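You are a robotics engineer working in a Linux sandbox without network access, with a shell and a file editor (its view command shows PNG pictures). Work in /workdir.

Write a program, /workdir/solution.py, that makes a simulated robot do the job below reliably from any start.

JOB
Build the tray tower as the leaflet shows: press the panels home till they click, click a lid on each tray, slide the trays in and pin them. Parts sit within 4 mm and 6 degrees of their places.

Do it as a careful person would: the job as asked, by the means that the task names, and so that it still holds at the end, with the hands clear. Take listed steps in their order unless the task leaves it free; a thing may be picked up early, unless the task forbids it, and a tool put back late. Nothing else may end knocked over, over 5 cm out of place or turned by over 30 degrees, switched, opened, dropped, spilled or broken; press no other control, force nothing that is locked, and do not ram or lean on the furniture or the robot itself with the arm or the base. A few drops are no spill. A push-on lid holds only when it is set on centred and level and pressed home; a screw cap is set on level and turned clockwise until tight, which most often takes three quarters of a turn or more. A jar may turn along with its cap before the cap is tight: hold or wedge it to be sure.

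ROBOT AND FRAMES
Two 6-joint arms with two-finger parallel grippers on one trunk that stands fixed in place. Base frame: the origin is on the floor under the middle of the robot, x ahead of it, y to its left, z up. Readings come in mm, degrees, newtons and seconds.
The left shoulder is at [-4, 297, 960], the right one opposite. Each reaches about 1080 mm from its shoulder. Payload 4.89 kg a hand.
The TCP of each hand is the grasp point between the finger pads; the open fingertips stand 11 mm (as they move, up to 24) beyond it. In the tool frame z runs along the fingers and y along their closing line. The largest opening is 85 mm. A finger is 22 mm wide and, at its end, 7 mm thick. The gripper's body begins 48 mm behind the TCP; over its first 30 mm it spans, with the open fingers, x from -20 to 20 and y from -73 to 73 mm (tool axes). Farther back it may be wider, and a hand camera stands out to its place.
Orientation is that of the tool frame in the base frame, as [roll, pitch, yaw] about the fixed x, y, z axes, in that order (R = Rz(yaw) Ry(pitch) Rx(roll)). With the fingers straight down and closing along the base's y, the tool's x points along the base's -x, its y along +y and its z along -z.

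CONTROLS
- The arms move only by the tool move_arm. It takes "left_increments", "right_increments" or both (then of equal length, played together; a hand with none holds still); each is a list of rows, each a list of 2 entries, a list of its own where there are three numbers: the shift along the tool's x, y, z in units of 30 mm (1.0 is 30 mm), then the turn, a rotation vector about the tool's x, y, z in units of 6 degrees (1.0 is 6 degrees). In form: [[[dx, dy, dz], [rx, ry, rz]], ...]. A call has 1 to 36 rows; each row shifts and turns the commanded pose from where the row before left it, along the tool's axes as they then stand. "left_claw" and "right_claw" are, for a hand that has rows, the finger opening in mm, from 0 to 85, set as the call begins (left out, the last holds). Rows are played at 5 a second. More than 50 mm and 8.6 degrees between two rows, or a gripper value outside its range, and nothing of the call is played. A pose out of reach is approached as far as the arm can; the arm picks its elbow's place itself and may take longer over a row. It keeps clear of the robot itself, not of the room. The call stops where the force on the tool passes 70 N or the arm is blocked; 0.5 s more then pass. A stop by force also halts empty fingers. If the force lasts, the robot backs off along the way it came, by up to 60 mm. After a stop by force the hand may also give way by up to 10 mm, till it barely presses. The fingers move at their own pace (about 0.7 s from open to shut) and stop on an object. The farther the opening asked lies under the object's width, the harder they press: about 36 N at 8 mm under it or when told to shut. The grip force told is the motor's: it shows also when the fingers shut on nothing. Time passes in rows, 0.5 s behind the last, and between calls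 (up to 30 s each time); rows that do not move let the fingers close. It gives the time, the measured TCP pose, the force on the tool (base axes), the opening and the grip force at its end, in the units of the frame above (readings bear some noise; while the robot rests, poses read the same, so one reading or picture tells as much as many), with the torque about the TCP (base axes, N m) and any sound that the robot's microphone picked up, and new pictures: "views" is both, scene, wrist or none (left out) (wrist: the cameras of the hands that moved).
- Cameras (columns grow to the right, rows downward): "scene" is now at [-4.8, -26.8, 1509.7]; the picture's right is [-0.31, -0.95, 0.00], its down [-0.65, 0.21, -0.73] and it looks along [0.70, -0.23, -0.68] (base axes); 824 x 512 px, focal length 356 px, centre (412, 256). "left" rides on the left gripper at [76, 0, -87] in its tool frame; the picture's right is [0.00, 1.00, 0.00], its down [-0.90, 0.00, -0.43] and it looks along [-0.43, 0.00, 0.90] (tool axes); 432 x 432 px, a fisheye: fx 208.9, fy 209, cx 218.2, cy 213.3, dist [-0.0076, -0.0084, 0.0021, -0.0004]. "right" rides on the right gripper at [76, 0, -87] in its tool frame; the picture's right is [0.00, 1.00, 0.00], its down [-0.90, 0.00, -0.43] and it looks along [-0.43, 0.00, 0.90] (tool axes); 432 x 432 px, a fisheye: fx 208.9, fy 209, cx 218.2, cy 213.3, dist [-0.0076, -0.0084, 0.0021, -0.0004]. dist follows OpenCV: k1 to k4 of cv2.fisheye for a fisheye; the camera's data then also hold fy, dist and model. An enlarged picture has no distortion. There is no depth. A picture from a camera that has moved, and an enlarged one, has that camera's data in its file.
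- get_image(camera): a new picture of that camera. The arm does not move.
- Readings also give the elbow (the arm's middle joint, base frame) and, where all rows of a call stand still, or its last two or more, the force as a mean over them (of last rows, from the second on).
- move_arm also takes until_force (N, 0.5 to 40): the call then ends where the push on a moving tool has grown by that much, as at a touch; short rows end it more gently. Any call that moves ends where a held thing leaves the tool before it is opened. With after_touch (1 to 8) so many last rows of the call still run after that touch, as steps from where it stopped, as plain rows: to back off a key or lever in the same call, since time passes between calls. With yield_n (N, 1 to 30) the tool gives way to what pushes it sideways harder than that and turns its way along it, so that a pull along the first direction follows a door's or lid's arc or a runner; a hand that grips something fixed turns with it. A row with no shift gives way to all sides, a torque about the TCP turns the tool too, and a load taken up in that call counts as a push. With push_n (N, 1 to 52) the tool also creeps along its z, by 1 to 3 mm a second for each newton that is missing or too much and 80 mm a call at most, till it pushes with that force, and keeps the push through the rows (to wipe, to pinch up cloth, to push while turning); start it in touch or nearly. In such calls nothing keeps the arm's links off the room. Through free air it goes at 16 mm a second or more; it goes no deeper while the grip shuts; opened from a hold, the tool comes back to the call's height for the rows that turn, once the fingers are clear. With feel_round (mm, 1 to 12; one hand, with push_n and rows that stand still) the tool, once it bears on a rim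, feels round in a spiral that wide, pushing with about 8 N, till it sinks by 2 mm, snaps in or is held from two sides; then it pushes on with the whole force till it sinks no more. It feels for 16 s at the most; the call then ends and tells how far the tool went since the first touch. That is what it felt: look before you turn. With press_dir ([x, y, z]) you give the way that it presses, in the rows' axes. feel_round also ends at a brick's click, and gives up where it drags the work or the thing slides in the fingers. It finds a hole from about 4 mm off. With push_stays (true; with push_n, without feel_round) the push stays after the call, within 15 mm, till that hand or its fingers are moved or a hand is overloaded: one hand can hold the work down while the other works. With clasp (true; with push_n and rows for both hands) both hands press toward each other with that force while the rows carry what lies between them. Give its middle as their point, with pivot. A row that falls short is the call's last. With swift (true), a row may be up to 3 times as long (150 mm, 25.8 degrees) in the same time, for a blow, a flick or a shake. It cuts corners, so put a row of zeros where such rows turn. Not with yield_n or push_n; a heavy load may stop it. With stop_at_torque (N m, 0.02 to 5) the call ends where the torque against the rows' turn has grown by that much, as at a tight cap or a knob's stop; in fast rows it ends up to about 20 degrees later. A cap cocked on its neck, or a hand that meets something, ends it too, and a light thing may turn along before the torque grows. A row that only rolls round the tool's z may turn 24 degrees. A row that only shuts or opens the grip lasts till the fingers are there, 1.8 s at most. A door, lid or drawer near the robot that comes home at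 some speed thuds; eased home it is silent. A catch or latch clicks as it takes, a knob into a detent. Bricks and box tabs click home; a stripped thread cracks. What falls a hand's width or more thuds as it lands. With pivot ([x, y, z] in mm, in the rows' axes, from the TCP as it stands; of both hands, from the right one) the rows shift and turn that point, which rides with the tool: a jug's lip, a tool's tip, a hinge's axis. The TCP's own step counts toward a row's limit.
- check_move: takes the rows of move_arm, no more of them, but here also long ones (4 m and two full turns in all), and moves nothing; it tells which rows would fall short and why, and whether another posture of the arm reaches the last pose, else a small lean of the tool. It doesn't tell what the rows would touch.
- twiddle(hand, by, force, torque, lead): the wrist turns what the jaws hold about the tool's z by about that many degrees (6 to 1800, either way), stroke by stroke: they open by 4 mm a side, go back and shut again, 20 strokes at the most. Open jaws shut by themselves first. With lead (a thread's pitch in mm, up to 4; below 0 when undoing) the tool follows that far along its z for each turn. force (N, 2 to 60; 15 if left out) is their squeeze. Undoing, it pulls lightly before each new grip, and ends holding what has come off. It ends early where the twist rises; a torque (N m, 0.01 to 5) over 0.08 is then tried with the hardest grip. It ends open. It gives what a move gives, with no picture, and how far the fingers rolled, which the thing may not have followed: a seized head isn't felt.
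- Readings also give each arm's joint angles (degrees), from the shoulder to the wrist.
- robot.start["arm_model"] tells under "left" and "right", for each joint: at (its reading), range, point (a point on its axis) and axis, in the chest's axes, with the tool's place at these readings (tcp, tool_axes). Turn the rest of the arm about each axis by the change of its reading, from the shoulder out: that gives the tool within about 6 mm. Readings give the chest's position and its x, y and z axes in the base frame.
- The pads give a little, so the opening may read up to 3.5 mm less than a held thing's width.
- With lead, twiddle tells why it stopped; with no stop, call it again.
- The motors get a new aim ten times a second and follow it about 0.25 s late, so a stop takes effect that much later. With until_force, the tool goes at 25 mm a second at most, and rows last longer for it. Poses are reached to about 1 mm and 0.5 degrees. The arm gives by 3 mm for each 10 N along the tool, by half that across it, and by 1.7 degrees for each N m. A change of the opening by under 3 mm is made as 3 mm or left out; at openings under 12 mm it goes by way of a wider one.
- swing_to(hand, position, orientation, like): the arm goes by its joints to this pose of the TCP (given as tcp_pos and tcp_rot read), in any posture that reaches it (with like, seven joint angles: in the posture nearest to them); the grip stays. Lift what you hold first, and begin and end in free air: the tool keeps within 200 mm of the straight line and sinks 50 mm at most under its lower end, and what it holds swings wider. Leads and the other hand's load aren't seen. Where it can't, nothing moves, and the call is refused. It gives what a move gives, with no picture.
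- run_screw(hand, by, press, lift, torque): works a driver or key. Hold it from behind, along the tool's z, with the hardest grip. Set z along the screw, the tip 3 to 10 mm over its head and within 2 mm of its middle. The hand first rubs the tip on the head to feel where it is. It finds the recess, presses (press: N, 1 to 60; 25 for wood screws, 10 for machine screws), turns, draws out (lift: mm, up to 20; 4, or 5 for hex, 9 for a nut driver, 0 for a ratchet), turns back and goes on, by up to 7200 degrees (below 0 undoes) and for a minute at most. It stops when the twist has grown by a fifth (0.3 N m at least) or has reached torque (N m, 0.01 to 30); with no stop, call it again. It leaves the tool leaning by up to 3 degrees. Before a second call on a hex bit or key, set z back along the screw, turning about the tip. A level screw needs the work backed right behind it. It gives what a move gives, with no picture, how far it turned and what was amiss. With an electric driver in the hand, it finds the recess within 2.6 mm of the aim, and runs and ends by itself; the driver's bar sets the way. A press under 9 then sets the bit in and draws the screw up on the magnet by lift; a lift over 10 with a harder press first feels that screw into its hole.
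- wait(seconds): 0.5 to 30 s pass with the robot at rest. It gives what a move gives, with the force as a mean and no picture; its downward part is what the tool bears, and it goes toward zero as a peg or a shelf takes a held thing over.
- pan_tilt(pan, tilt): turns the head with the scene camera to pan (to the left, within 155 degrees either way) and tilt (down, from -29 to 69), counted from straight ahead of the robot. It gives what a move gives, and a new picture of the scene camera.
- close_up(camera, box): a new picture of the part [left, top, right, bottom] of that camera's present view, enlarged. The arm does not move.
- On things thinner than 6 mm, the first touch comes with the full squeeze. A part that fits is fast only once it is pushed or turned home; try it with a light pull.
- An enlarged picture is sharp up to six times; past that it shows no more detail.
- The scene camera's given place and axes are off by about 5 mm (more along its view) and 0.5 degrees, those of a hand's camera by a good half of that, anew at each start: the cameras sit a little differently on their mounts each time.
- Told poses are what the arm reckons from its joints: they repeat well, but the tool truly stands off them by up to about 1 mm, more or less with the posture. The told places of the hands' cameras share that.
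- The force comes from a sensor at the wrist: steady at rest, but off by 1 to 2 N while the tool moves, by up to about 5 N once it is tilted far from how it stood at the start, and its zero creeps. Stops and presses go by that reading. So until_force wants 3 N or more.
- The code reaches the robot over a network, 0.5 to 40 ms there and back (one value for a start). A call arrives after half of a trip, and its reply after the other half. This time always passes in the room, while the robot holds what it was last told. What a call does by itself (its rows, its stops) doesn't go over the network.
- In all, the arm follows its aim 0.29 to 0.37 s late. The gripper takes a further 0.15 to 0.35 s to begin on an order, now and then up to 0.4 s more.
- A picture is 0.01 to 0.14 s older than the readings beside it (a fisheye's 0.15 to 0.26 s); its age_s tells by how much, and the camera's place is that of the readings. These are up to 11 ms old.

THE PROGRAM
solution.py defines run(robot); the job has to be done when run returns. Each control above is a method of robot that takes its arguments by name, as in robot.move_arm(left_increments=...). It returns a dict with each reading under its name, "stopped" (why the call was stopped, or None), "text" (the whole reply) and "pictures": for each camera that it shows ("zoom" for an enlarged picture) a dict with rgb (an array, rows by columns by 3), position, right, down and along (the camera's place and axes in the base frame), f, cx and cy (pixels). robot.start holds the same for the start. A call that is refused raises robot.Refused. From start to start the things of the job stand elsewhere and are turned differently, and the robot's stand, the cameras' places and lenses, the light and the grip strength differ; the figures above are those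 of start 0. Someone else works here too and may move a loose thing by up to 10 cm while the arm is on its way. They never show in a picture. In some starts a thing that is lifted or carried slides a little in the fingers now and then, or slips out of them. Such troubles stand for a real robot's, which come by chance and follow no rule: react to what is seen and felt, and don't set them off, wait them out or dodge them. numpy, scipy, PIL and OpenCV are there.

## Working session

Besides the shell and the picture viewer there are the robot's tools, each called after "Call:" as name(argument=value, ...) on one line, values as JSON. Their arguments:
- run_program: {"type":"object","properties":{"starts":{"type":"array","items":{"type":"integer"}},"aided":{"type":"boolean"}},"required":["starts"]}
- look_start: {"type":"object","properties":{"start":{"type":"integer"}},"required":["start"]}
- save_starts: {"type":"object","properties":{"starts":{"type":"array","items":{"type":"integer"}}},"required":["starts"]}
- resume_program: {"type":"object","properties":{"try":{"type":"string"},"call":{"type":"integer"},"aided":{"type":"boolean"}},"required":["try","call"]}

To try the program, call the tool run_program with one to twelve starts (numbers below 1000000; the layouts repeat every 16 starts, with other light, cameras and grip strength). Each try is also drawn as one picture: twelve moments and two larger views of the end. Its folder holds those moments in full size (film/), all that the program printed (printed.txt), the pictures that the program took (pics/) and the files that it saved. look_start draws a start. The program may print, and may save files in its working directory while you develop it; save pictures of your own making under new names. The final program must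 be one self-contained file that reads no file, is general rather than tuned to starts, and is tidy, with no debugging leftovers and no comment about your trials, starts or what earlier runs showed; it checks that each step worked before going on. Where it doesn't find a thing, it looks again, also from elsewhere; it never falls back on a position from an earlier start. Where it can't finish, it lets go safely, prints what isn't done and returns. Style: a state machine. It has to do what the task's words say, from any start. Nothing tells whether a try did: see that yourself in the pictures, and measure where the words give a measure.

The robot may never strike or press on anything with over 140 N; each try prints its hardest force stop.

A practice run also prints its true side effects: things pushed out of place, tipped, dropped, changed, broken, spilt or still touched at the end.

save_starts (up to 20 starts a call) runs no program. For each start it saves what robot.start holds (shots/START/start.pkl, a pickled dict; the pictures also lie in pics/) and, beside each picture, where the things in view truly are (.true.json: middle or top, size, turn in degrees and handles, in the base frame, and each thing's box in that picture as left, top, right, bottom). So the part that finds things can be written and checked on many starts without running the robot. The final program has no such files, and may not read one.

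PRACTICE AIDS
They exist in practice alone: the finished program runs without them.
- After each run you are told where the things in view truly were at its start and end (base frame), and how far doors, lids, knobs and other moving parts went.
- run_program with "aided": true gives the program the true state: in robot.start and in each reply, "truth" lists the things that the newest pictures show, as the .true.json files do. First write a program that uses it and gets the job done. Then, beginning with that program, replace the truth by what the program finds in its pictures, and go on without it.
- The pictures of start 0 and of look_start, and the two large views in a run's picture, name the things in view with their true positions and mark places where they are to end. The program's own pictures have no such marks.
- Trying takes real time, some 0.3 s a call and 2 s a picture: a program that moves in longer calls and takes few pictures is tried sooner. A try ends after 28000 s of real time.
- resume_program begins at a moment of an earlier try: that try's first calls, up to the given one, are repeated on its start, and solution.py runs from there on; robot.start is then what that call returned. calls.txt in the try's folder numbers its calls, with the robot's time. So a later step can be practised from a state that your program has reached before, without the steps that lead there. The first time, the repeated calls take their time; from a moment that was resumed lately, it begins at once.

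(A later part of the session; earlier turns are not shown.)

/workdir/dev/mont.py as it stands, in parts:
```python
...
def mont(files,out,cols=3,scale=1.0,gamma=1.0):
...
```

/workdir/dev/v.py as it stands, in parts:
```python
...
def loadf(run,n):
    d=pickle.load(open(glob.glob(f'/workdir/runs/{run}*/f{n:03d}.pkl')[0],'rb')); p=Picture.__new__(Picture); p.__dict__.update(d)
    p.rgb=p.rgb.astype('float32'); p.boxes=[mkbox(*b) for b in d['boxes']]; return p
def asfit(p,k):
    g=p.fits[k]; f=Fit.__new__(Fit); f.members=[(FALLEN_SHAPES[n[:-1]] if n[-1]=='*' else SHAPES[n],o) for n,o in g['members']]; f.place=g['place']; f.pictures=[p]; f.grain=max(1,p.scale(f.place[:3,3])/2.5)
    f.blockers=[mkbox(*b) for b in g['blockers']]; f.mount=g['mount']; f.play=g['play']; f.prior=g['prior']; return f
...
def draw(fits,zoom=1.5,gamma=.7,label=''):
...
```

View /workdir/m0.png

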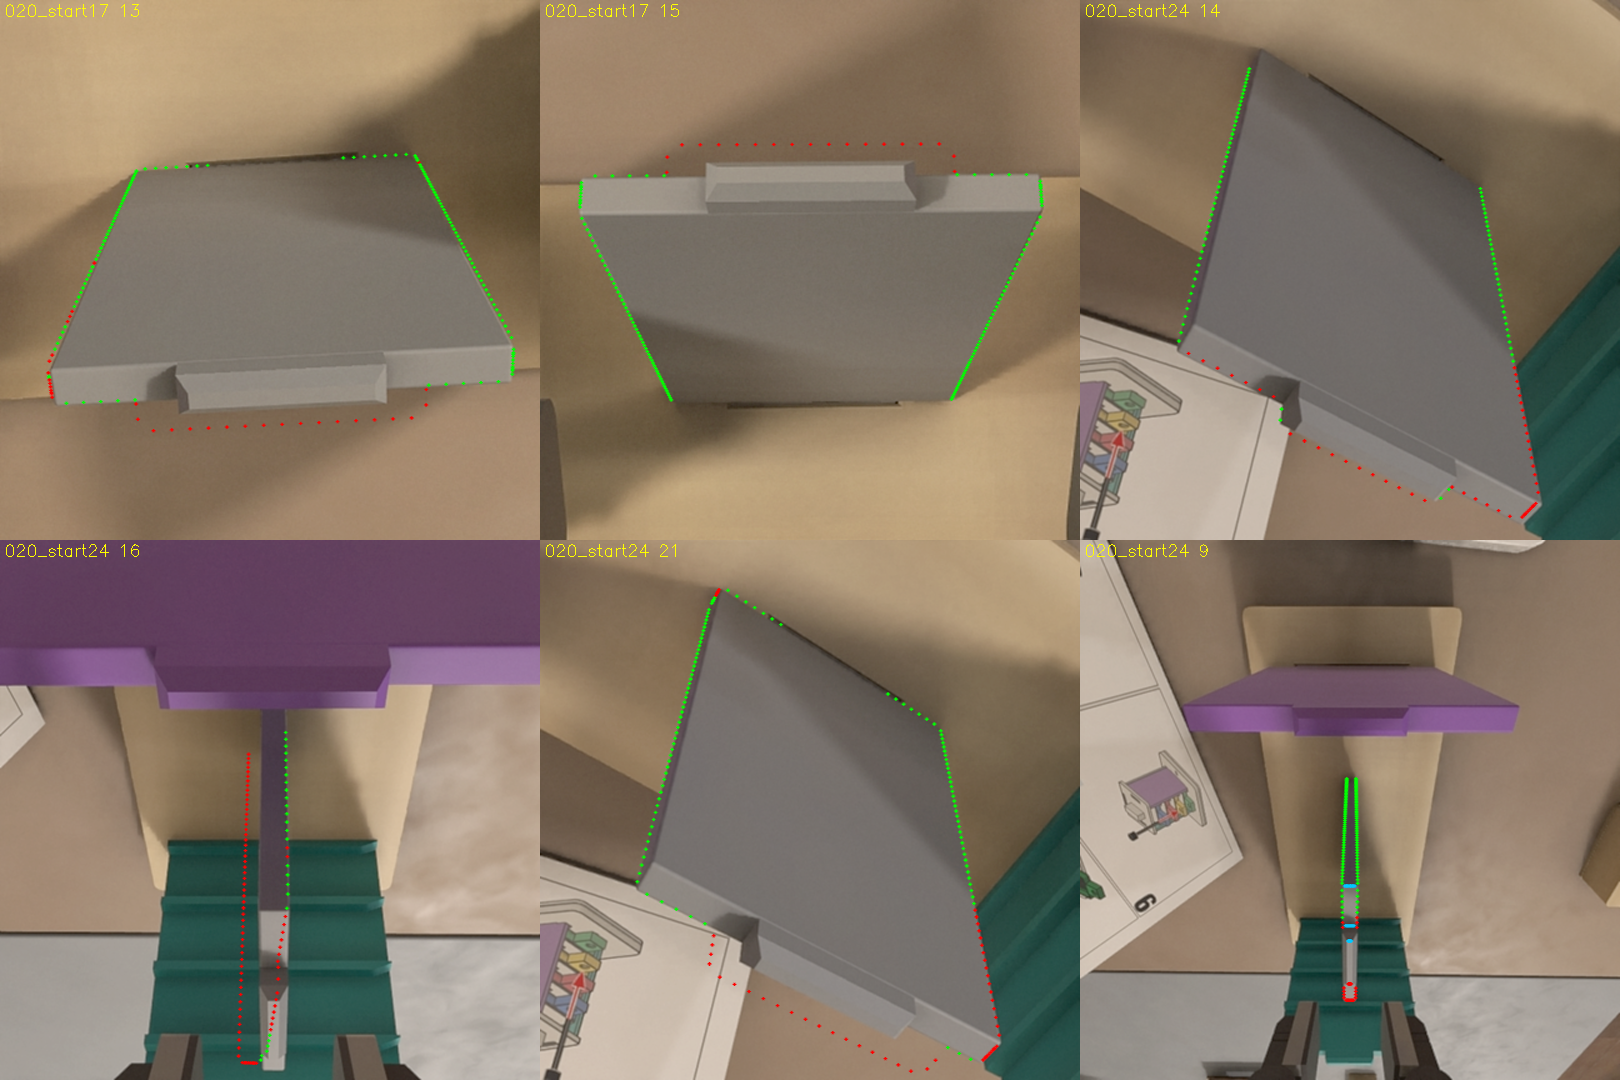

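```bash
cd /workdir; f(){ echo == $1; grep -v "^   \(down\|cal \|find\|holder\|locate \(lid\|green\|yellow\|red\|blue\|leaf\|table\|top\|block\)\)" runs/020_start$1/log.txt | sed 's/np.float64//g; s/\([0-9]\.[0-9][0-9]\)[0-9]*/\1/g' | cut -c1-190 | sed -n "$2"; }; f 21 1,110p; f 18 1,100p
```

```text
== 21
{'back': [(92.43)], 'purple': [(86.55)], 'teal': [(43.41)]}
   -- SURVEY 0.00 
   table 1.35 0.99 
   table 1.50 0.96 
   -- SEARCH 34.00 
   calibrated right [-0.62 -0.7  -1.61 -0.01  0.17  0.21  0.89 -1.08 -0.82 -0.03] 1.76 
   locate rack [ 8.53 -9.34 -0.81  0.7 ] 0.97 0.87 254 [0.13 0.14 0.07] #6.3
   locate base [ 0.43  1.46 -0.48  0.05] 0.96 0.98 160 [0.22 0.19 0.17] #6.7
   locate rack [-1.44 -0.08 -0.44 -0.18] 0.93 0.89 216 [0.15 0.38 0.17] #7.4
   locate base [-1.45  0.08 -0.82  0.15] 1.00 1.00 188 [0.34 0.42 0.21] #7.8
   locate base [-0.4  -3.11  1.15 -0.21] 0.95 0.98 180 [0.45 0.4  0.24] #8.5
   -- PLAN 75.60 
   move back base right (30, 6, 24, 3.0, False, (0, 0, 10)) 17.28 30.00 
   -- PICK 75.60 
   locate rack [ 1.2   1.21 -0.5   0.07] 0.95 0.87 323 [0.07 0.06 0.03] #9.3
   grip 6.00 [-0.4  0.5  0.4] 
   lift 6.00 [ 0.   0.8 -0.6] 
   -- CARRY 95.40 
   DROP back 92.43 [ 841.1   31.2 1056. ]
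carry: the right hand was stopped on its way: the held thing left the tool (induced)
   -- RECOVER 99.30 
   -- SEARCH 100.50 
   locate rack [ 0.62 -1.13  0.76 -0.03] 0.74 0.81 193 [0.16 0.22 0.1 ] #10.1
   locate base [2.01 2.83 0.05 0.08] 0.91 0.94 188 [0.22 0.15 0.18] #10.6
   anyhow back [((0.82), 369, 4), ((0.82), 369, 7), ((0.81), 360, 0), ((0.81), 360, 3), ((0.73), 374, 6)] 
   hunt back ((0.82), 369, array([871.55,  53.76, 831.02]), (0.36)) #11.1
   anyhow back [((0.68), 494, 0), ((0.68), 494, 3), ((0.66), 540, 1), ((0.66), 540, 2)] 
   examine back ((0.67), 494, array([871.67,  53.47, 830.46]), (0.14)) TRUE-prior [-0.6 -0.6  2.5] -fit [-0.6 -0.6  2.5] tilt 0 0.10 #14.0
   locate rack [-0.29 -0.64  0.76  0.16] 0.74 0.84 134 [0.17 0.28 0.11] #15.3
   locate base [-0.31 -0.26  0.32  0.04] 0.90 0.93 188 [0.23 0.2  0.19] #15.8
   locate back [ 0.08  0.45 -0.49  0.5 ] 0.84 0.84 119 [1.02 0.55 0.79] #15.10
   locate rack [-0.01 -0.8   0.4  -0.04] 0.33 0.81 12 [1.1  0.62 0.23] #16.1
   locate base [-0.47 -1.51  0.43  0.02] 0.75 0.90 153 [0.15 0.29 0.2 ] #16.8
   locate back [-0. -0.  0.  0.] 0.00 0.00 0 [inf inf inf] #16.10
   anyhow teal [((0.87), 86, 11), ((1.0), 59, 18), ((1.0), 58, 30), ((0.85), 79, 15), ((0.82), 80, 14)] 
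   hunt teal ((0.87), 86, array([873.96, 145.2 , 821.49]), (102.71)) #17.1
   examine teal None 
   locate rack [-0.01 -1.81 -1.39  0.48] 0.91 0.92 77 [0.6  0.67 0.44] #18.0
   locate base [ 0.57  0.16 -0.91  0.09] 0.71 0.87 188 [0.21 0.21 0.19] #18.7
   locate back [-0. -0.  0.  0.] 0.00 0.00 0 [inf inf inf] #18.9
   locate base [ 0.65 -0.85  0.8  -0.16] 0.66 0.85 62 [1.37 0.87 0.73] #19.5
   anyhow teal [((0.85), 172, 31), ((0.83), 170, 19), ((0.72), 248, 16), ((0.72), 248, 20), ((0.81), 171, 23)] 
   hunt teal ((0.72), 248, array([886.63, 139.26, 820.03]), (2.29)) #20.0
   examine teal None 
   locate base [ 0.23 -1.25  0.74 -0.3 ] 0.75 0.89 64 [1.35 0.85 0.7 ] #21.5
   locate rack [-1.17  0.37 -0.68 -0.08] 0.82 0.84 169 [0.16 0.41 0.14] #22.2
   locate base [-1.17  1.5  -0.68 -0.04] 0.78 0.90 188 [0.29 0.29 0.19] #22.7
   locate back [ 1.04  0.58  0.02 -0.52] 0.82 0.82 57 [2.71 0.29 4.85] #22.9
   anyhow teal [((0.95), 531, 28), ((0.94), 531, 16), ((0.95), 519, 2), ((0.94), 513, 20), ((0.94), 505, 12)] 
   hunt teal ((0.94), 531, array([890.93, 142.73, 819.15]), (0.25)) #23.2
   examine teal None 
   locate rack [ 0.33  0.8  -0.07 -0.07] 0.77 0.88 180 [0.13 0.26 0.11] #26.2
   locate base [ 0.56 -0.05  1.2  -0.09] 0.96 0.98 156 [0.24 0.18 0.19] #26.7
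   locate back [ 0.23  0.94  0.6  -0.22] 0.77 0.77 164 [0.66 0.31 0.62] #26.9
   locate rack [ 1.82 -2.37  0.79  0.06] 0.74 0.90 98 [0.45 0.2  0.14] #27.0
   locate base [ 1.16 -1.89 -0.05 -0.04] 0.99 1.00 188 [0.17 0.15 0.16] #27.7
   locate back [15.39 -2.81  0.24 -2.32] 0.42 0.42 73 [1.49 4.75 0.6 ] #27.9
   anyhow teal [((0.88), 341, 20), ((0.87), 342, 16), ((0.87), 341, 28), ((0.94), 273, 19), ((0.93), 273, 31)] 
   hunt teal ((0.87), 341, array([888.12, 141.32, 819.2 ]), (1.74)) #28.1
   examine teal None 
   locate rack [ 0.77 -0.44 -0.41  0.02] 0.77 0.90 98 [0.47 0.2  0.14] #30.0
   locate base [ 0.51 -0.56 -0.55 -0.02] 1.00 1.00 188 [0.17 0.15 0.16] #30.7
   locate back [15.32 -2.06  0.26 -2.06] 0.43 0.43 74 [1.64 5.15 0.61] #30.9
   locate base [-0.96 -0.17  0.99  0.01] 0.94 0.98 79 [0.64 0.29 0.3 ] #31.5
   locate back [-0. -0.  0.  0.] 0.00 0.00 0 [inf inf inf] #31.7
   anyhow teal [(0.0, 0, 0), (0.0, 0, 1), (0.0, 0, 2), (0.0, 0, 3), (0.0, 0, 4)] 
   hunt teal None 
   locate base [-0.96 -0.4   1.18 -0.01] 0.97 0.99 79 [0.63 0.29 0.3 ] #32.5
   locate back [-0. -0.  0.  0.] 0.00 0.00 0 [inf inf inf] #32.7
   locate rack [-1.35  1.94  0.34  0.01] 0.82 0.89 134 [0.15 0.22 0.09] #33.1
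   locate base [-0.58  2.58  0.3   0.14] 0.89 0.88 120 [0.22 0.31 0.18] #33.5
   locate back [0.61 0.72 0.2  0.3 ] 0.65 0.65 152 [0.86 0.56 0.64] #33.7
   anyhow teal [((0.91), 530, 16), ((0.91), 530, 20), ((0.9), 530, 28), ((0.88), 527, 5), ((0.76), 587, 17)] 
   hunt teal ((0.90), 530, array([889.5 , 140.07, 820.56]), (1.41)) #34.1
   examine teal None 
   locate rack [ 0.14 -0.05 -0.01 -0.05] 0.89 0.91 134 [0.15 0.22 0.09] #37.1
   locate base [ 0.12 -0.24  0.22 -0.01] 0.86 0.88 119 [0.23 0.31 0.19] #37.5
   locate back [0.34 0.37 0.31 0.15] 0.69 0.69 150 [0.76 0.5  0.6 ] #37.7
   -- PLAN 293.80 
   move back base right (20, 6, 24, 2.0, False, (0, 0, 10)) 11.06 30.00 
   -- PICK 293.80 
   locate back [ 2.9   0.45  0.01 -5.37] 0.34 0.34 145 [0.11 2.04 0.22] #38.0
pick: the back is not where it was
   -- RECOVER 297.20 
   -- SEARCH 299.20 
   locate rack [-1.01  1.21 -0.58 -0.03] 0.90 0.93 240 [0.19 0.14 0.1 ] #39.2
   locate base [-0.86  0.74 -0.17 -0.06] 1.00 1.00 127 [0.13 0.15 0.16] #39.8
   anyhow back [((0.71), 402, 20), ((0.71), 402, 23), ((0.7), 402, 16), ((0.7), 402, 19), ((0.68), 413, 17)] 
   hunt back ((0.70), 402, array([871.41,  53.67, 826.12]), (1.78)) #40.1
   anyhow back [((0.61), 494, 1), ((0.61), 494, 2), ((0.57), 473, 0), ((0.57), 473, 3)] 
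   examine back ((0.57), 473, array([871.53,  53.3 , 827.2 ]), (0.08)) TRUE-prior [-0.5 -0.4  5.8] -fit [-0.5 -0.4  5.8] tilt 0 0.10 #42.0
   anyhow teal [((0.82), 465, 28), ((0.82), 464, 16), ((0.81), 461, 20), ((0.89), 299, 31), ((0.88), 299, 19)] 
   hunt teal ((0.82), 464, array([890.74, 142.73, 818.13]), (2.89)) #40.2
   examine teal None 
   anyhow back [((0.71), 402, 20), ((0.71), 402, 23), ((0.7), 402, 16), ((0.7), 402, 19), ((0.68), 413, 17)] 
   hunt back ((0.70), 402, array([871.41,  53.67, 826.12]), (1.78)) #40.3
   anyhow back [((0.63), 494, 1), ((0.63), 494, 2), ((0.5), 474, 0), ((0.5), 474, 3)] 
   examine back ((0.63), 494, array([871.12,  53.3 , 831.38]), (179.05)) TRUE-prior [ 0.1 -0.3 -1.6] -fit [ 0.1 -0.3 -1.6] tilt 0 179.10 #43.0
   locate rack [ 0.78 -1.4   0.18  0.12] 0.58 0.80 189 [0.17 0.31 0.1 ] #44.0
   locate base [ 0.15 -1.05  0.5  -0.04] 0.78 0.91 174 [0.19 0.24 0.2 ] #44.5
   locate rack [ 0.84  0.33  0.59 -0.94] 0.62 0.83 50 [1.27 1.33 0.82] #45.1
   locate base [ 0.2  -1.08  0.24  0.  ] 0.68 0.87 174 [0.33 0.35 0.21] #45.8
   anyhow back [((0.86), 94, 17), ((0.84), 94, 18), ((0.83), 82, 19), ((0.82), 82, 16), ((0.88), 67, 31)] 
   hunt back ((0.86), 94, array([875.84,  57.55, 831.7 ]), (177.04)) #46.1
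   anyhow back [((0.68), 490, 1), ((0.68), 490, 2), ((0.62), 517, 0), ((0.62), 517, 3)] 
   examine back ((0.67), 490, array([871.67,  53.39, 830.18]), (0.16)) TRUE-prior [-0.6 -0.5  2.8] -fit [-0.6 -0.5  2.8] tilt 0 0.20 #47.0
   anyhow teal [((0.81), 170, 1), ((0.82), 158, 8), ((1.0), 58, 4), ((0.98), 59, 15), ((0.95), 59, 14)] 
   hunt teal ((0.80), 170, array([840.75, 133.83, 820.1 ]), (37.05)) #46.2
   anyhow teal [((0.03), 558, 3), ((0.03), 573, 2), ((0.04), 631, 0), ((0.06), 676, 1)] 
   examine teal ((0.03), 558, array([843.05, 131.5 , 820.09]), (31.32)) TRUE-prior [ 36.2  28.1 -17.2] -fit [ 36.2  28.1 -17.2] tilt 0 31.30 #48.0
== 18
{'back': [(222.28)], 'purple': [(50.25)], 'teal': [(143.74)]}
   -- SURVEY 0.00 
   table 1.29 1.00 
   table 1.53 0.97 
   -- SEARCH 14.20 
   calibrated right [-2.19  1.62  0.11  0.12 -0.02 -0.03  0.38  2.4  -0.84  0.01] 2.13 
   locate rack [ 6.73  4.13 -0.63 -0.04] 0.95 0.86 327 [0.11 0.15 0.08] #6.4
   locate base [ 0.33  0.74 -0.95  0.03] 0.99 1.00 188 [0.25 0.19 0.17] #6.9
   locate base [ 0.26 -1.43  1.79 -0.05] 0.73 0.90 147 [0.71 0.78 0.31] #7.5
   -- PLAN 52.60 
   move back base right (10, 6, 24, 1.0, False, (0, 0, 10)) 22.70 30.00 
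   -- PICK 52.60 
   locate rack [-0.58 -0.33 -0.14 -0.01] 0.96 0.88 309 [0.06 0.06 0.03] #8.3
   grip 6.00 [0.5 1.4 0.4] 
   lift 6.00 [ 0.   1.1 -0.4] 
   -- CARRY 71.90 
     * move_arm None ['heard: thud']
   DROP back 222.28 [ 764.1  -57.8 1067.9]
carry: the right hand was stopped on its way: the held thing left the tool (induced)
   -- RECOVER 77.00 
   -- SEARCH 78.20 
   locate rack [0.28 0.24 0.81 0.11] 0.88 0.85 207 [0.2  0.16 0.07] #9.3
   locate base [-0.32 -0.88  1.22 -0.14] 1.00 1.00 188 [0.15 0.18 0.16] #9.9
   anyhow back [((0.63), 464, 5), ((0.63), 464, 6), ((0.62), 494, 4), ((0.62), 494, 7), ((0.63), 406, 8)] 
   hunt back ((0.63), 464, array([748.03,  31.3 , 831.3 ]), (0.31)) #10.3
   anyhow back [((0.67), 488, 1), ((0.67), 488, 2), ((0.59), 454, 0), ((0.59), 454, 3)] 
   examine back ((0.66), 488, array([748.6 ,  30.84, 837.02]), (179.79)) TRUE-prior [0.5 0.3 4. ] -fit [0.5 0.3 4. ] tilt 0 179.80 #12.0
   locate rack [-0.5  -0.09 -0.51 -0.12] 0.98 0.95 222 [0.25 0.15 0.07] #13.2
   locate base [-0.42 -0.19 -0.2   0.15] 1.00 1.00 188 [0.13 0.14 0.17] #13.8
   locate back [ 0.42  0.12  0.26 -0.17] 0.83 0.83 135 [0.39 0.74 0.66] #13.10
   -- PLAN 125.10 
   move back None right (135, 40, 54, 7, False, array([-9.46,  0.  , 20.9 ])) 30.00 16.00 
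   -- PICK 125.10 
   locate back [0.13 0.16 1.72 0.21] 0.68 0.68 188 [0.21 0.07 0.37] #14.0
   grip 29.90 [-0.8  1.7 -0.2] 
pick: the back is not held as it should be
   -- RECOVER 141.60 
   -- SEARCH 146.40 
   locate rack [ 0.34  0.72  0.44 -0.14] 0.85 0.85 220 [0.2  0.18 0.07] #15.3
   locate base [-0.23  0.25  0.02 -0.18] 1.00 1.00 186 [0.15 0.17 0.17] #15.9
   locate back [-0.51  0.6  -0.16  0.97] 0.72 0.72 180 [0.32 0.7  0.41] #15.11
   anyhow lid 3 [((1.0), 139, 16), ((1.0), 139, 19), ((1.0), 106, 17), ((1.0), 106, 18), ((0.8), 129, 1)] 
   hunt lid 3 ((1.0), 139, array([ 821.02, -301.87,  746.56]), (1.72)) #16.3
   anyhow lid 3 [((0.89), 342, 0), ((0.89), 342, 3), ((0.91), 300, 1), ((0.91), 300, 2)] 
   examine lid 3 ((0.88), 342, array([ 821.75, -301.66,  746.34]), (0.07)) TRUE-prior [-0.3 -0.3  0.7] -fit [-0.3 -0.3  0.7] tilt 0 0.10 #19.0
   locate rack [-0.38 -0.98  0.01  0.05] 0.87 0.88 288 [0.15 0.15 0.07] #20.3
   locate base [ 0.49 -0.32  0.66 -0.04] 1.00 1.00 124 [0.66 0.24 0.3 ] #20.7
   locate back [ 0.77 -1.08 -0.18  1.92] 0.74 0.74 180 [0.56 0.51 0.39] #20.9
   -- PLAN 185.20 
   move back None right (135, 40, 54, 7, False, array([-9.46,  0.  , 20.9 ])) 30.00 16.00 
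   -- PICK 185.20 
   locate back [ 0.03 -0.11 -0.58 -0.05] 0.70 0.70 188 [0.2  0.07 0.37] #21.0
   grip 29.90 [0.7 2.2 0.6] 
pick: the back is not held as it should be
   -- RECOVER 200.30 
   -- SEARCH 205.10 
   locate rack [ 0.06 -0.52 -0.83  0.13] 0.88 0.83 289 [0.13 0.24 0.13] #22.3
   locate base [ 1.13  0.01 -0.62  0.21] 1.00 1.00 188 [0.46 0.47 0.22] #22.8
   locate back [-0.17 -0.15  2.84 -1.19] 0.60 0.60 173 [1.31 0.2  1.73] #22.10
   -- PLAN 207.00 
   move back None right (135, 40, 54, 7, False, array([-9.46,  0.  , 20.9 ])) 30.00 16.00 
   -- PICK 207.00 
   locate back [ 0.21 -0.    0.04 -0.46] 0.69 0.69 188 [0.19 0.07 0.37] #23.0
     * move_arm stopped in row 1 (right hand): the held thing left the tool; the commanded pose is now the measured one []
   grip 13.60 [ 0.3  1.3 -0.1] 
pick: the back is not held as it should be
   -- RECOVER 221.00 
   -- SEARCH 226.10 
   locate rack [ 0.84  0.17 -1.94  0.09] 0.86 0.81 228 [0.22 0.53 0.14] #24.1
   locate base [-0.4  -0.44 -1.79 -0.06] 0.86 0.93 188 [0.16 0.5  0.18] #24.7
   locate back [-4.61  2.22  0.1   0.45] 0.12 0.12 187 [2.76 1.77 3.8 ] #24.9
   anyhow back [((0.85), 437, 4), ((0.85), 437, 7), ((0.85), 430, 8), ((0.85), 430, 11), ((0.85), 429, 0)] 
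   hunt back ((0.84), 437, array([789.26,  57.11, 761.68]), (91.66)) #25.3
   anyhow back [((0.82), 415, 0), ((0.82), 415, 3), ((0.64), 411, 1), ((0.64), 411, 2)] 
   examine back ((0.82), 415, array([788.78,  57.86, 762.97]), (91.13)) TRUE-prior [-0.  -0.1  0.3] -fit [-0.  -0.1  0.3] tilt 91 91.10 #28.0
   locate rack [-0.11  1.45 -0.21 -0.11] 0.97 0.95 183 [0.44 0.25 0.15] #29.3
   locate base [-0.07  0.42  2.61 -0.05] 0.82 0.92 169 [0.14 0.12 0.14] #29.9
   locate back [ 0.01 -1.28  0.32 -0.02] 0.89 0.89 63 [0.63 1.26 0.71] #29.11
   -- PLAN 273.30 
   move back None right (105, 30, 44, 5, False, array([ 3.77,  0.  , 22.98])) 0.00 12.00 
   -- PICK 273.30 
   locate back [ 1.24  0.01 -0.55  0.  ] 0.94 0.94 129 [0.27 0.28 0.1 ] #30.0
   grip 29.90 [0.4 1.7 0.4] 
   lift 29.90 [ 0.7  1.5 -1.3] 
   -- CARRY 298.30 
   load back slid [-16.75   0.    10.43   0.    49.08  -0.  ] 0.47 0.84 0.89 101 TRUE-prior [ 1.2  0.8 10.3] -fit [42.3  0.8 60. ] tilt 82 140.10 #31.0
```

```bash
cd /workdir/dev; ls ../runs/020_start21/pics | head -40 | tr '\n' ' '; ls ../runs/020_start21/pics | wc -l; cat ../runs/020_start21/pics/$(ls ../runs/020_start21/pics | grep zoom.json | sed -n 12p) | head -c 900; echo; cat util.py; python3 - <<'E'
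from v import *
ims=[]
for run,n in (('020_start21',14),('020_start21',38),('020_start21',16),('020_start18',12),('020_start18',14),('020_start18',31)):
    p=loadf(run,n); ims.append(draw([asfit(p,k) for k in range(len(p.fits))],1.25,label=run+' '+str(n)))
mont(ims,'/workdir/m0.png',3)
E
```

```text
000_left.json 000_left.png 000_right.json 000_right.png 000_scene.json 000_scene.png 010_scene.json 010_scene.png 011_zoom.json 011_zoom.png 014_zoom.json 014_zoom.png 016_zoom.json 016_zoom.png 019_zoom.json 019_zoom.png 021_zoom.json 021_zoom.png 024_zoom.json 024_zoom.png 026_right.json 026_right.png 029_right.json 029_right.png 031_right.json 031_right.png 036_zoom.json 036_zoom.png 054_right.json 054_right.png 056_right.json 056_right.png 059_right.json 059_right.png 061_right.json 061_right.png 064_zoom.json 064_zoom.png 066_zoom.json 066_zoom.png 998
{"position": [747.6, 57.3, 992.8], "right": [-0.5716, 0.8205, 0.0015], "down": [0.4496, 0.3115, 0.8371], "along": [0.6865, 0.4791, -0.547], "f": 531.4, "cx": 258.6, "cy": 414.0, "age_s": 0.209}
import sys,time,pickle,json,glob; sys.path.insert(0,'/workdir/dev')
from S import *; import S
from xlib import tcp, down
from rect import loadp, rect; from mont import mont; from show import overlay
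from PIL import Image, ImageDraw
np.set_printoptions(precision=2,suppress=True,linewidth=170)
def start(s): return pickle.load(open(f'/workdir/shots/{s}/start.pkl','rb'))
def truth(s):
    T={}
    for c in ['scene','left','right']:
        for t in json.load(open(f'/workdir/shots/{s}/pics/000_{c}.true.json'))['things']: T[(t['name'],tuple(t['centre']))]=t
    return list(T.values())
```

View /workdir/m0.png

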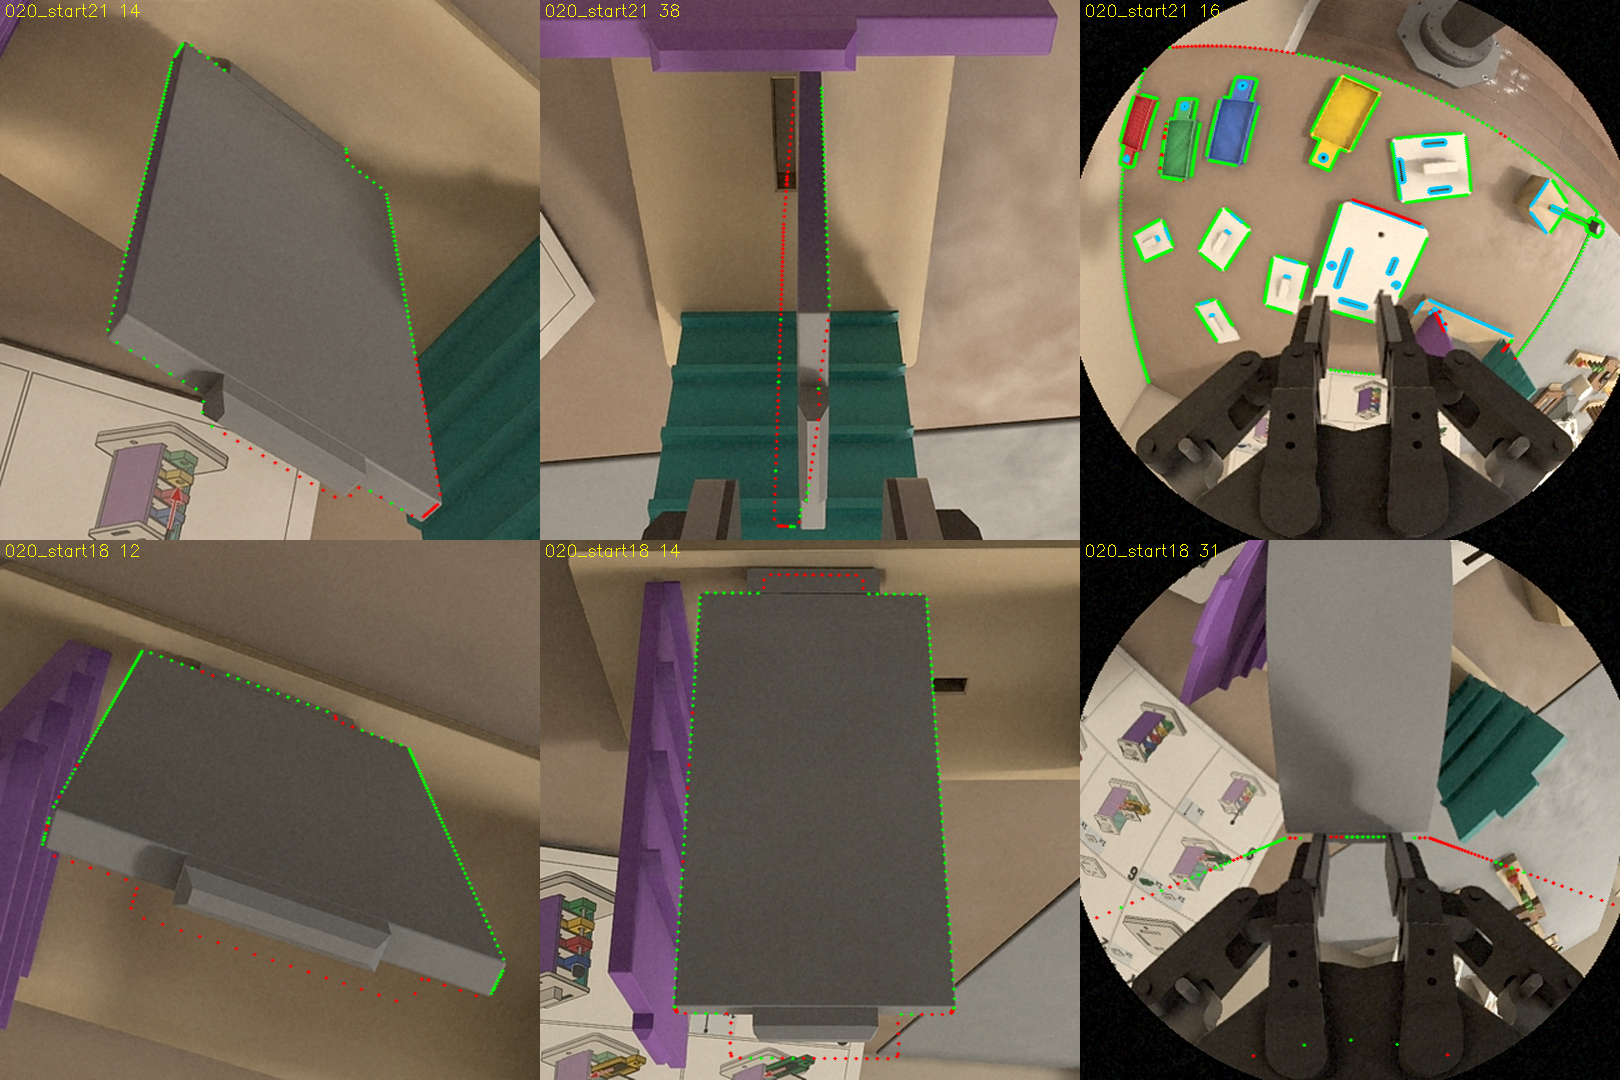

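```bash
cd /workdir; f(){ echo == $1; grep -v "^   \(down\|find\|holder\|anyhow\|locate \(lid\|green\|yellow\|red\|blue\|leaf\|table\|top\|block\|rack\|base\)\)" runs/020_start$1/log.txt | sed 's/np.float64//g; s/\([0-9]\.[0-9][0-9]\)[0-9]*/\1/g' | cut -c1-190 | sed -n "$2"; }; f 22 14,175p; for s in 47 51; do grep -o "tower back middle[^;]*" runs/017_start$s/*.txt | tail -1; done; grep -h LANDED runs/018*/log.txt | grep -v "lid\|yellow\|top" | sed "s/'name.*'centre'//; s/'size.*'tilt'//" | cut -c1-110
```

```text
== 22
   -- PICK 62.40 
   grip 6.10 [ 0.1 -0.3 -0.3] 
   lift 6.10 [-0.2  0.7 -1.3] 
   -- CARRY 78.20 
     * move_arm None ['heard: thud']
   DROP back 168.69 [ 820.2  -44.8 1070. ]
carry: the right hand was stopped on its way: the held thing left the tool (induced)
   -- RECOVER 82.80 
   -- SEARCH 84.20 
   hunt back ((0.83), 447, array([758.78, -41.82, 752.87]), (98.97)) #10.3
   examine back ((0.88), 498, array([758.92, -41.72, 752.36]), (98.39)) TRUE-prior [1.8 0.6 0.8] -fit [1.8 0.6 0.8] tilt 98 98.40 #13.0
   locate back [-1.59  1.25 -0.41  0.09] 0.84 0.84 156 [0.36 0.47 0.34] #14.10
   -- PLAN 130.00 
   move back None right (90, 68, 82, 0.0, False, array([ 0.  ,  0.  , 16.12])) 20.00 12.00 
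   -- PICK 130.00 
   locate back [ 1.89 -1.07  0.97 -0.09] 0.85 0.85 172 [0.07 0.05 0.07] #15.0
   grip 68.00 [-0.8  0.5  1.2] 
   lift 68.00 [-0.4  0.6  0. ] 
   -- CARRY 146.90 
   load back firm [-0.24 -0.02  2.65 -0.02 -0.96  0.08] 0.89 0.89 0.92 164 TRUE-prior [-0.2 -0.8  2.8] -fit [ 0.2 -0.8  0. ] tilt 97 97.50 #16.0
   load back slid [-0.35  0.14  0.05 -0.01  0.08  0.07] 0.73 1.00 1.00 163 TRUE-prior [ 0.7  0.1 -0.5] -fit [ 1.  -0.  -0.5] tilt 90 90.00 #17.0
   -- LAY 162.30 
   -- RELEASE 178.70 
   -- CHECK 183.10 
   examine back ((0.80), 571, array([ 824.06, -207.64,  760.3 ]), (89.88)) TRUE-prior [0.7 0.1 0.4] -fit [0.7 0.1 0.4] tilt 90 89.90 #18.0
   -- PLAN 199.00 
   move back rack right (35, 68, 82, 0.0, False, array([-9.88,  0.  , 14.6 ])) 18.29 15.15 
   -- PICK 199.00 
   locate back [0.17 0.36 0.29 0.  ] 0.83 0.83 190 [0.03 0.1  0.05] #19.0
   grip 68.00 [-0.4 -1.4 -1.2] 
   lift 68.00 [-0.5 -0.7 -1.9] 
   -- CARRY 213.30 
   load back firm [-0.33 -0.44  0.22  0.03  0.15  0.08] 0.60 0.60 0.65 170 TRUE-prior [0.9 0.  0.6] -fit [1.1 0.5 0.4] tilt 90 89.90 #20.0
   load back slid [ 0.05  0.27  0.57  0.01  0.21 -0.04] 0.88 0.91 0.95 171 TRUE-prior [ 1.   1.2 -0.2] -fit [ 0.7  0.9 -0.8] tilt 0 0.40 #21.0
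   load back firm [ 0.25 -0.16 -0.13  0.1  -0.22 -0.06] 0.91 0.91 0.95 171 TRUE-prior [ 0.   0.4 -1.2] -fit [-0.   0.6 -1.1] tilt 0 0.30 #22.0
   -- LAY 226.20 
   -- RELEASE 240.40 
   -- CHECK 244.80 
   -- PLAN 244.80 
   move back base right (10, 6, 24, 1.0, False, (0, 0, 10)) 6.20 24.07 
   -- PICK 244.80 
   grip 6.10 [ 0.1  0.3 -0.2] 
   lift 6.10 [ 0.5  1.  -1.3] 
   -- CARRY 261.10 
   load back slid [-1.3   0.14  0.34 -0.13  0.1   0.07] 0.81 0.83 0.80 169 TRUE-prior [-1.  -0.4 -0.1] -fit [ 0.2 -0.7 -0.4] tilt 0 0.40 #25.0
   load back firm [-0.35  0.16  0.29 -0.    0.15  0.12] 0.83 0.83 0.73 169 TRUE-prior [ 0.4 -0.1 -0.3] -fit [ 0.5 -0.3 -0.5] tilt 0 0.50 #26.0
   -- PRESS 274.80 
   press [-0.36  0.48  5.41] [0.  0.1 1. ] 6.10 
   press [-0.42  0.35  1.71] [ 0.2 -0.4  0.7] 6.10 
   press [-0.25  0.46  1.41] [-0.5 -0.2  6.3] 6.10 
   press [-0.38  0.52  1.21] [-0.8 -0.4  9.7] 6.10 
   press [-0.58  0.98  0.51] [-1.1 -0.4 14.8] 6.10 
   press [-0.79  0.88  0.4 ] [-1.2 -1.8 19.3] 6.10 
   press [-0.65  1.24  0.31] [-2.  -1.2 23.5] 6.10 
   press [-0.44  1.65  0.32] [-2.7 -1.9 29.2] 6.10 
   press [-0.44  1.56  0.32] [-3.1 -2.  33.9] 6.10 
   press [-0.06  1.77  0.23] [-3.5 -2.2 39.2] 6.10 
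   press [ 0.    1.73 -2.35] [-3.6 -1.4 41.4] 6.10 
   press [ 0.    1.5  -5.66] [-3.7 -1.7 40.4] 6.10 
press: the back slides in the fingers as it is pressed
   -- RECOVER 298.10 
   -- PLAN 301.00 
   -- CARRY 301.00 
   load back firm [ 0.18 -0.55 -1.5   0.22  0.23 -0.03] 0.81 0.81 0.89 170 TRUE-prior [-0.7 -0.4 -1.3] -fit [-1.2  0.4  0.2] tilt 0 0.30 #27.0
   load back firm [-0.13  0.18  0.28  0.05  0.    0.02] 0.99 0.99 0.98 170 TRUE-prior [-0.8  0.3 -0.4] -fit [-0.6  0.2 -0.7] tilt 0 0.20 #28.0
   -- PRESS 310.90 
   press [ 0.33 -0.04  5.75] [-0.5 -0.5 -0.3] 6.10 
   press [0.05 0.18 2.55] [ 0.2 -1.2 -0.4] 6.10 
   press [0.17 0.12 1.55] [-0.3 -1.2  4.2] 6.10 
   press [0.11 0.31 1.35] [-0.9 -1.2  8.6] 6.10 
     * move_arm None ['heard: snap']
   home [0.04 0.06 0.45] [-3.5 -0.4 12.7] 
   -- RELEASE 321.60 
   -- CHECK 326.20 
   -- PLAN 326.20 
   move purple base right (0, 6, 24, 0.0, False, (0, 0, 10)) 23.51 30.00 
   -- PICK 326.20 
   grip 6.10 [0.1 0.  0.6] 
   lift 6.10 [ 0.3  0.7 -0.7] 
   -- CARRY 343.40 
   DROP purple 67.43 [ 837.1 -152.5  942.6]
carry: the right hand was stopped on its way: the held thing left the tool (induced)
   -- RECOVER 346.40 
   -- SEARCH 349.20 
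   hunt purple ((0.93), 848, array([ 816.74, -188.55,  762.62]), (90.44)) #32.2
   examine purple ((0.86), 896, array([ 816.68, -188.27,  763.11]), (89.98)) TRUE-prior [ 0.1  0.3 -0.3] -fit [ 0.1  0.3 -0.3] tilt 90 90.00 #35.0
   locate purple [-0.04  0.47 -0.01 -0.  ] 0.94 0.94 207 [0.16 0.17 0.17] #36.10
   -- PLAN 394.30 
   move purple base right (30, 30, 44, 6, False, array([-10.09,   0.  ,  20.64])) 5.61 19.25 
   -- PICK 394.30 
pick: the right hand finds no clear way
   -- RECOVER 394.30 
   -- SEARCH 397.40 
   locate purple [-0.01 -0.25  0.11 -0.  ] 0.98 0.98 191 [0.22 0.17 0.18] #37.10
   -- PLAN 400.10 
   move purple base right (30, 30, 44, 6, False, array([-10.09,   0.  ,  20.64])) 5.72 19.22 
   -- PICK 400.10 
   locate purple [ 0.07 -0.35  0.44 -0.02] 0.80 0.85 181 [0.04 0.11 0.05] #38.0
   grip 29.90 [-1.4 -0.2 -1.6] 
   lift 29.90 [-0.9 -0.5 -2.2] 
   -- CARRY 416.70 
   load purple firm [ 0.23 -0.14  0.41 -0.07 -0.23  0.09] 0.95 0.95 0.95 260 TRUE-prior [1.  0.1 0.6] -fit [1.1 0.1 0.1] tilt 90 89.70 #39.0
   load purple slid [ 0.88  0.33  0.83 -0.28 -0.36  0.13] 0.89 0.92 0.93 260 TRUE-prior [0.2 0.3 0.2] -fit [-0.1 -0.5 -0.8] tilt 0 0.40 #40.0
   load purple firm [-0.23 -0.26 -0.3   0.08  0.21 -0.02] 0.84 0.84 0.88 260 TRUE-prior [-0.1 -0.8 -1.3] -fit [-0.2 -0.4 -0.9] tilt 0 0.50 #41.0
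   -- PRESS 426.90 
   press [0.18 0.08 6.7 ] [ 1.2 -0.4 -0.1] 29.90 
   press [0.66 0.79 2.  ] [ 0.7 -0.4 -0.6] 29.90 
   press [0.43 0.54 1.57] [ 0.1 -0.2  5.2] 29.90 
   press [0.28 0.47 1.4 ] [-0.1 -0.4  9.6] 29.90 
     * move_arm None ['heard: snap']
   home [1.21 0.38 0.54] [-0.7 -1.6 14.4] 
   -- RELEASE 440.40 
   -- CHECK 444.90 
   -- PLAN 444.90 
   move teal base right (20, 6, 24, 2.0, False, (0, 0, 10)) 11.12 30.00 
   -- PICK 444.90 
   grip 6.10 [-1.4  1.1  0.8] 
   lift 6.10 [-1.1  1.1 -1.1] 
   -- CARRY 464.50 
   DROP teal 71.80 [849.2 -16.2 946.1]
carry: the right hand was stopped on its way: the held thing left the tool (induced)
   -- RECOVER 467.70 
   -- SEARCH 470.50 
   hunt teal ((0.94), 638, array([906.57,  19.61, 762.35]), (89.78)) #45.1
   examine teal ((0.70), 703, array([906.03,  19.33, 764.72]), (90.06)) TRUE-prior [ 1.7  0.8 -0.1] -fit [ 1.7  0.8 -0.1] tilt 90 90.10 #48.0
   locate teal [-0.03 -0.56 -0.34  0.01] 0.89 0.89 220 [0.77 0.16 0.21] #49.7
   -- PLAN 499.90 
   move teal None left (90, 74, 85.0, 4, False, array([ 0.  ,  0.  , 14.32])) 30.00 3.42 
   cal 0.97 0.88 771 #50.0
plan: the left camera has too few views of the base
   -- RECOVER 521.80 
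   -- SEARCH 524.90 
   cal 0.96 0.88 825 #51.0
search: the left camera has too few views of the base
   -- RECOVER 538.40 
   -- SEARCH 541.40 
   cal 0.96 0.88 825 #52.0
search: the left camera has too few views of the base
   -- RECOVER 555.20 
   -- SEARCH 558.30 
   cal 0.95 0.88 824 #53.0
search: the left camera has too few views of the base
   -- RECOVER 572.70 
   -- SEARCH 575.80 
   cal 0.97 0.89 824 #54.0
search: the left camera has too few views of the base
   -- RECOVER 589.60 
   -- SEARCH 592.60 
   cal 0.97 0.87 770 #55.0
search: the left camera has too few views of the base
   -- RECOVER 606.20 
   -- SEARCH 609.20 
   cal 0.97 0.89 824 #56.0
search: the left camera has too few views of the base
   -- RECOVER 622.80 
   -- SEARCH 625.80 
   cal 0.96 0.87 824 #57.0
search: the left camera has too few views of the base
   -- RECOVER 639.30 
   -- SEARCH 642.30 
   cal 0.95 0.86 824 #58.0
search: the left camera has too few views of the base
```

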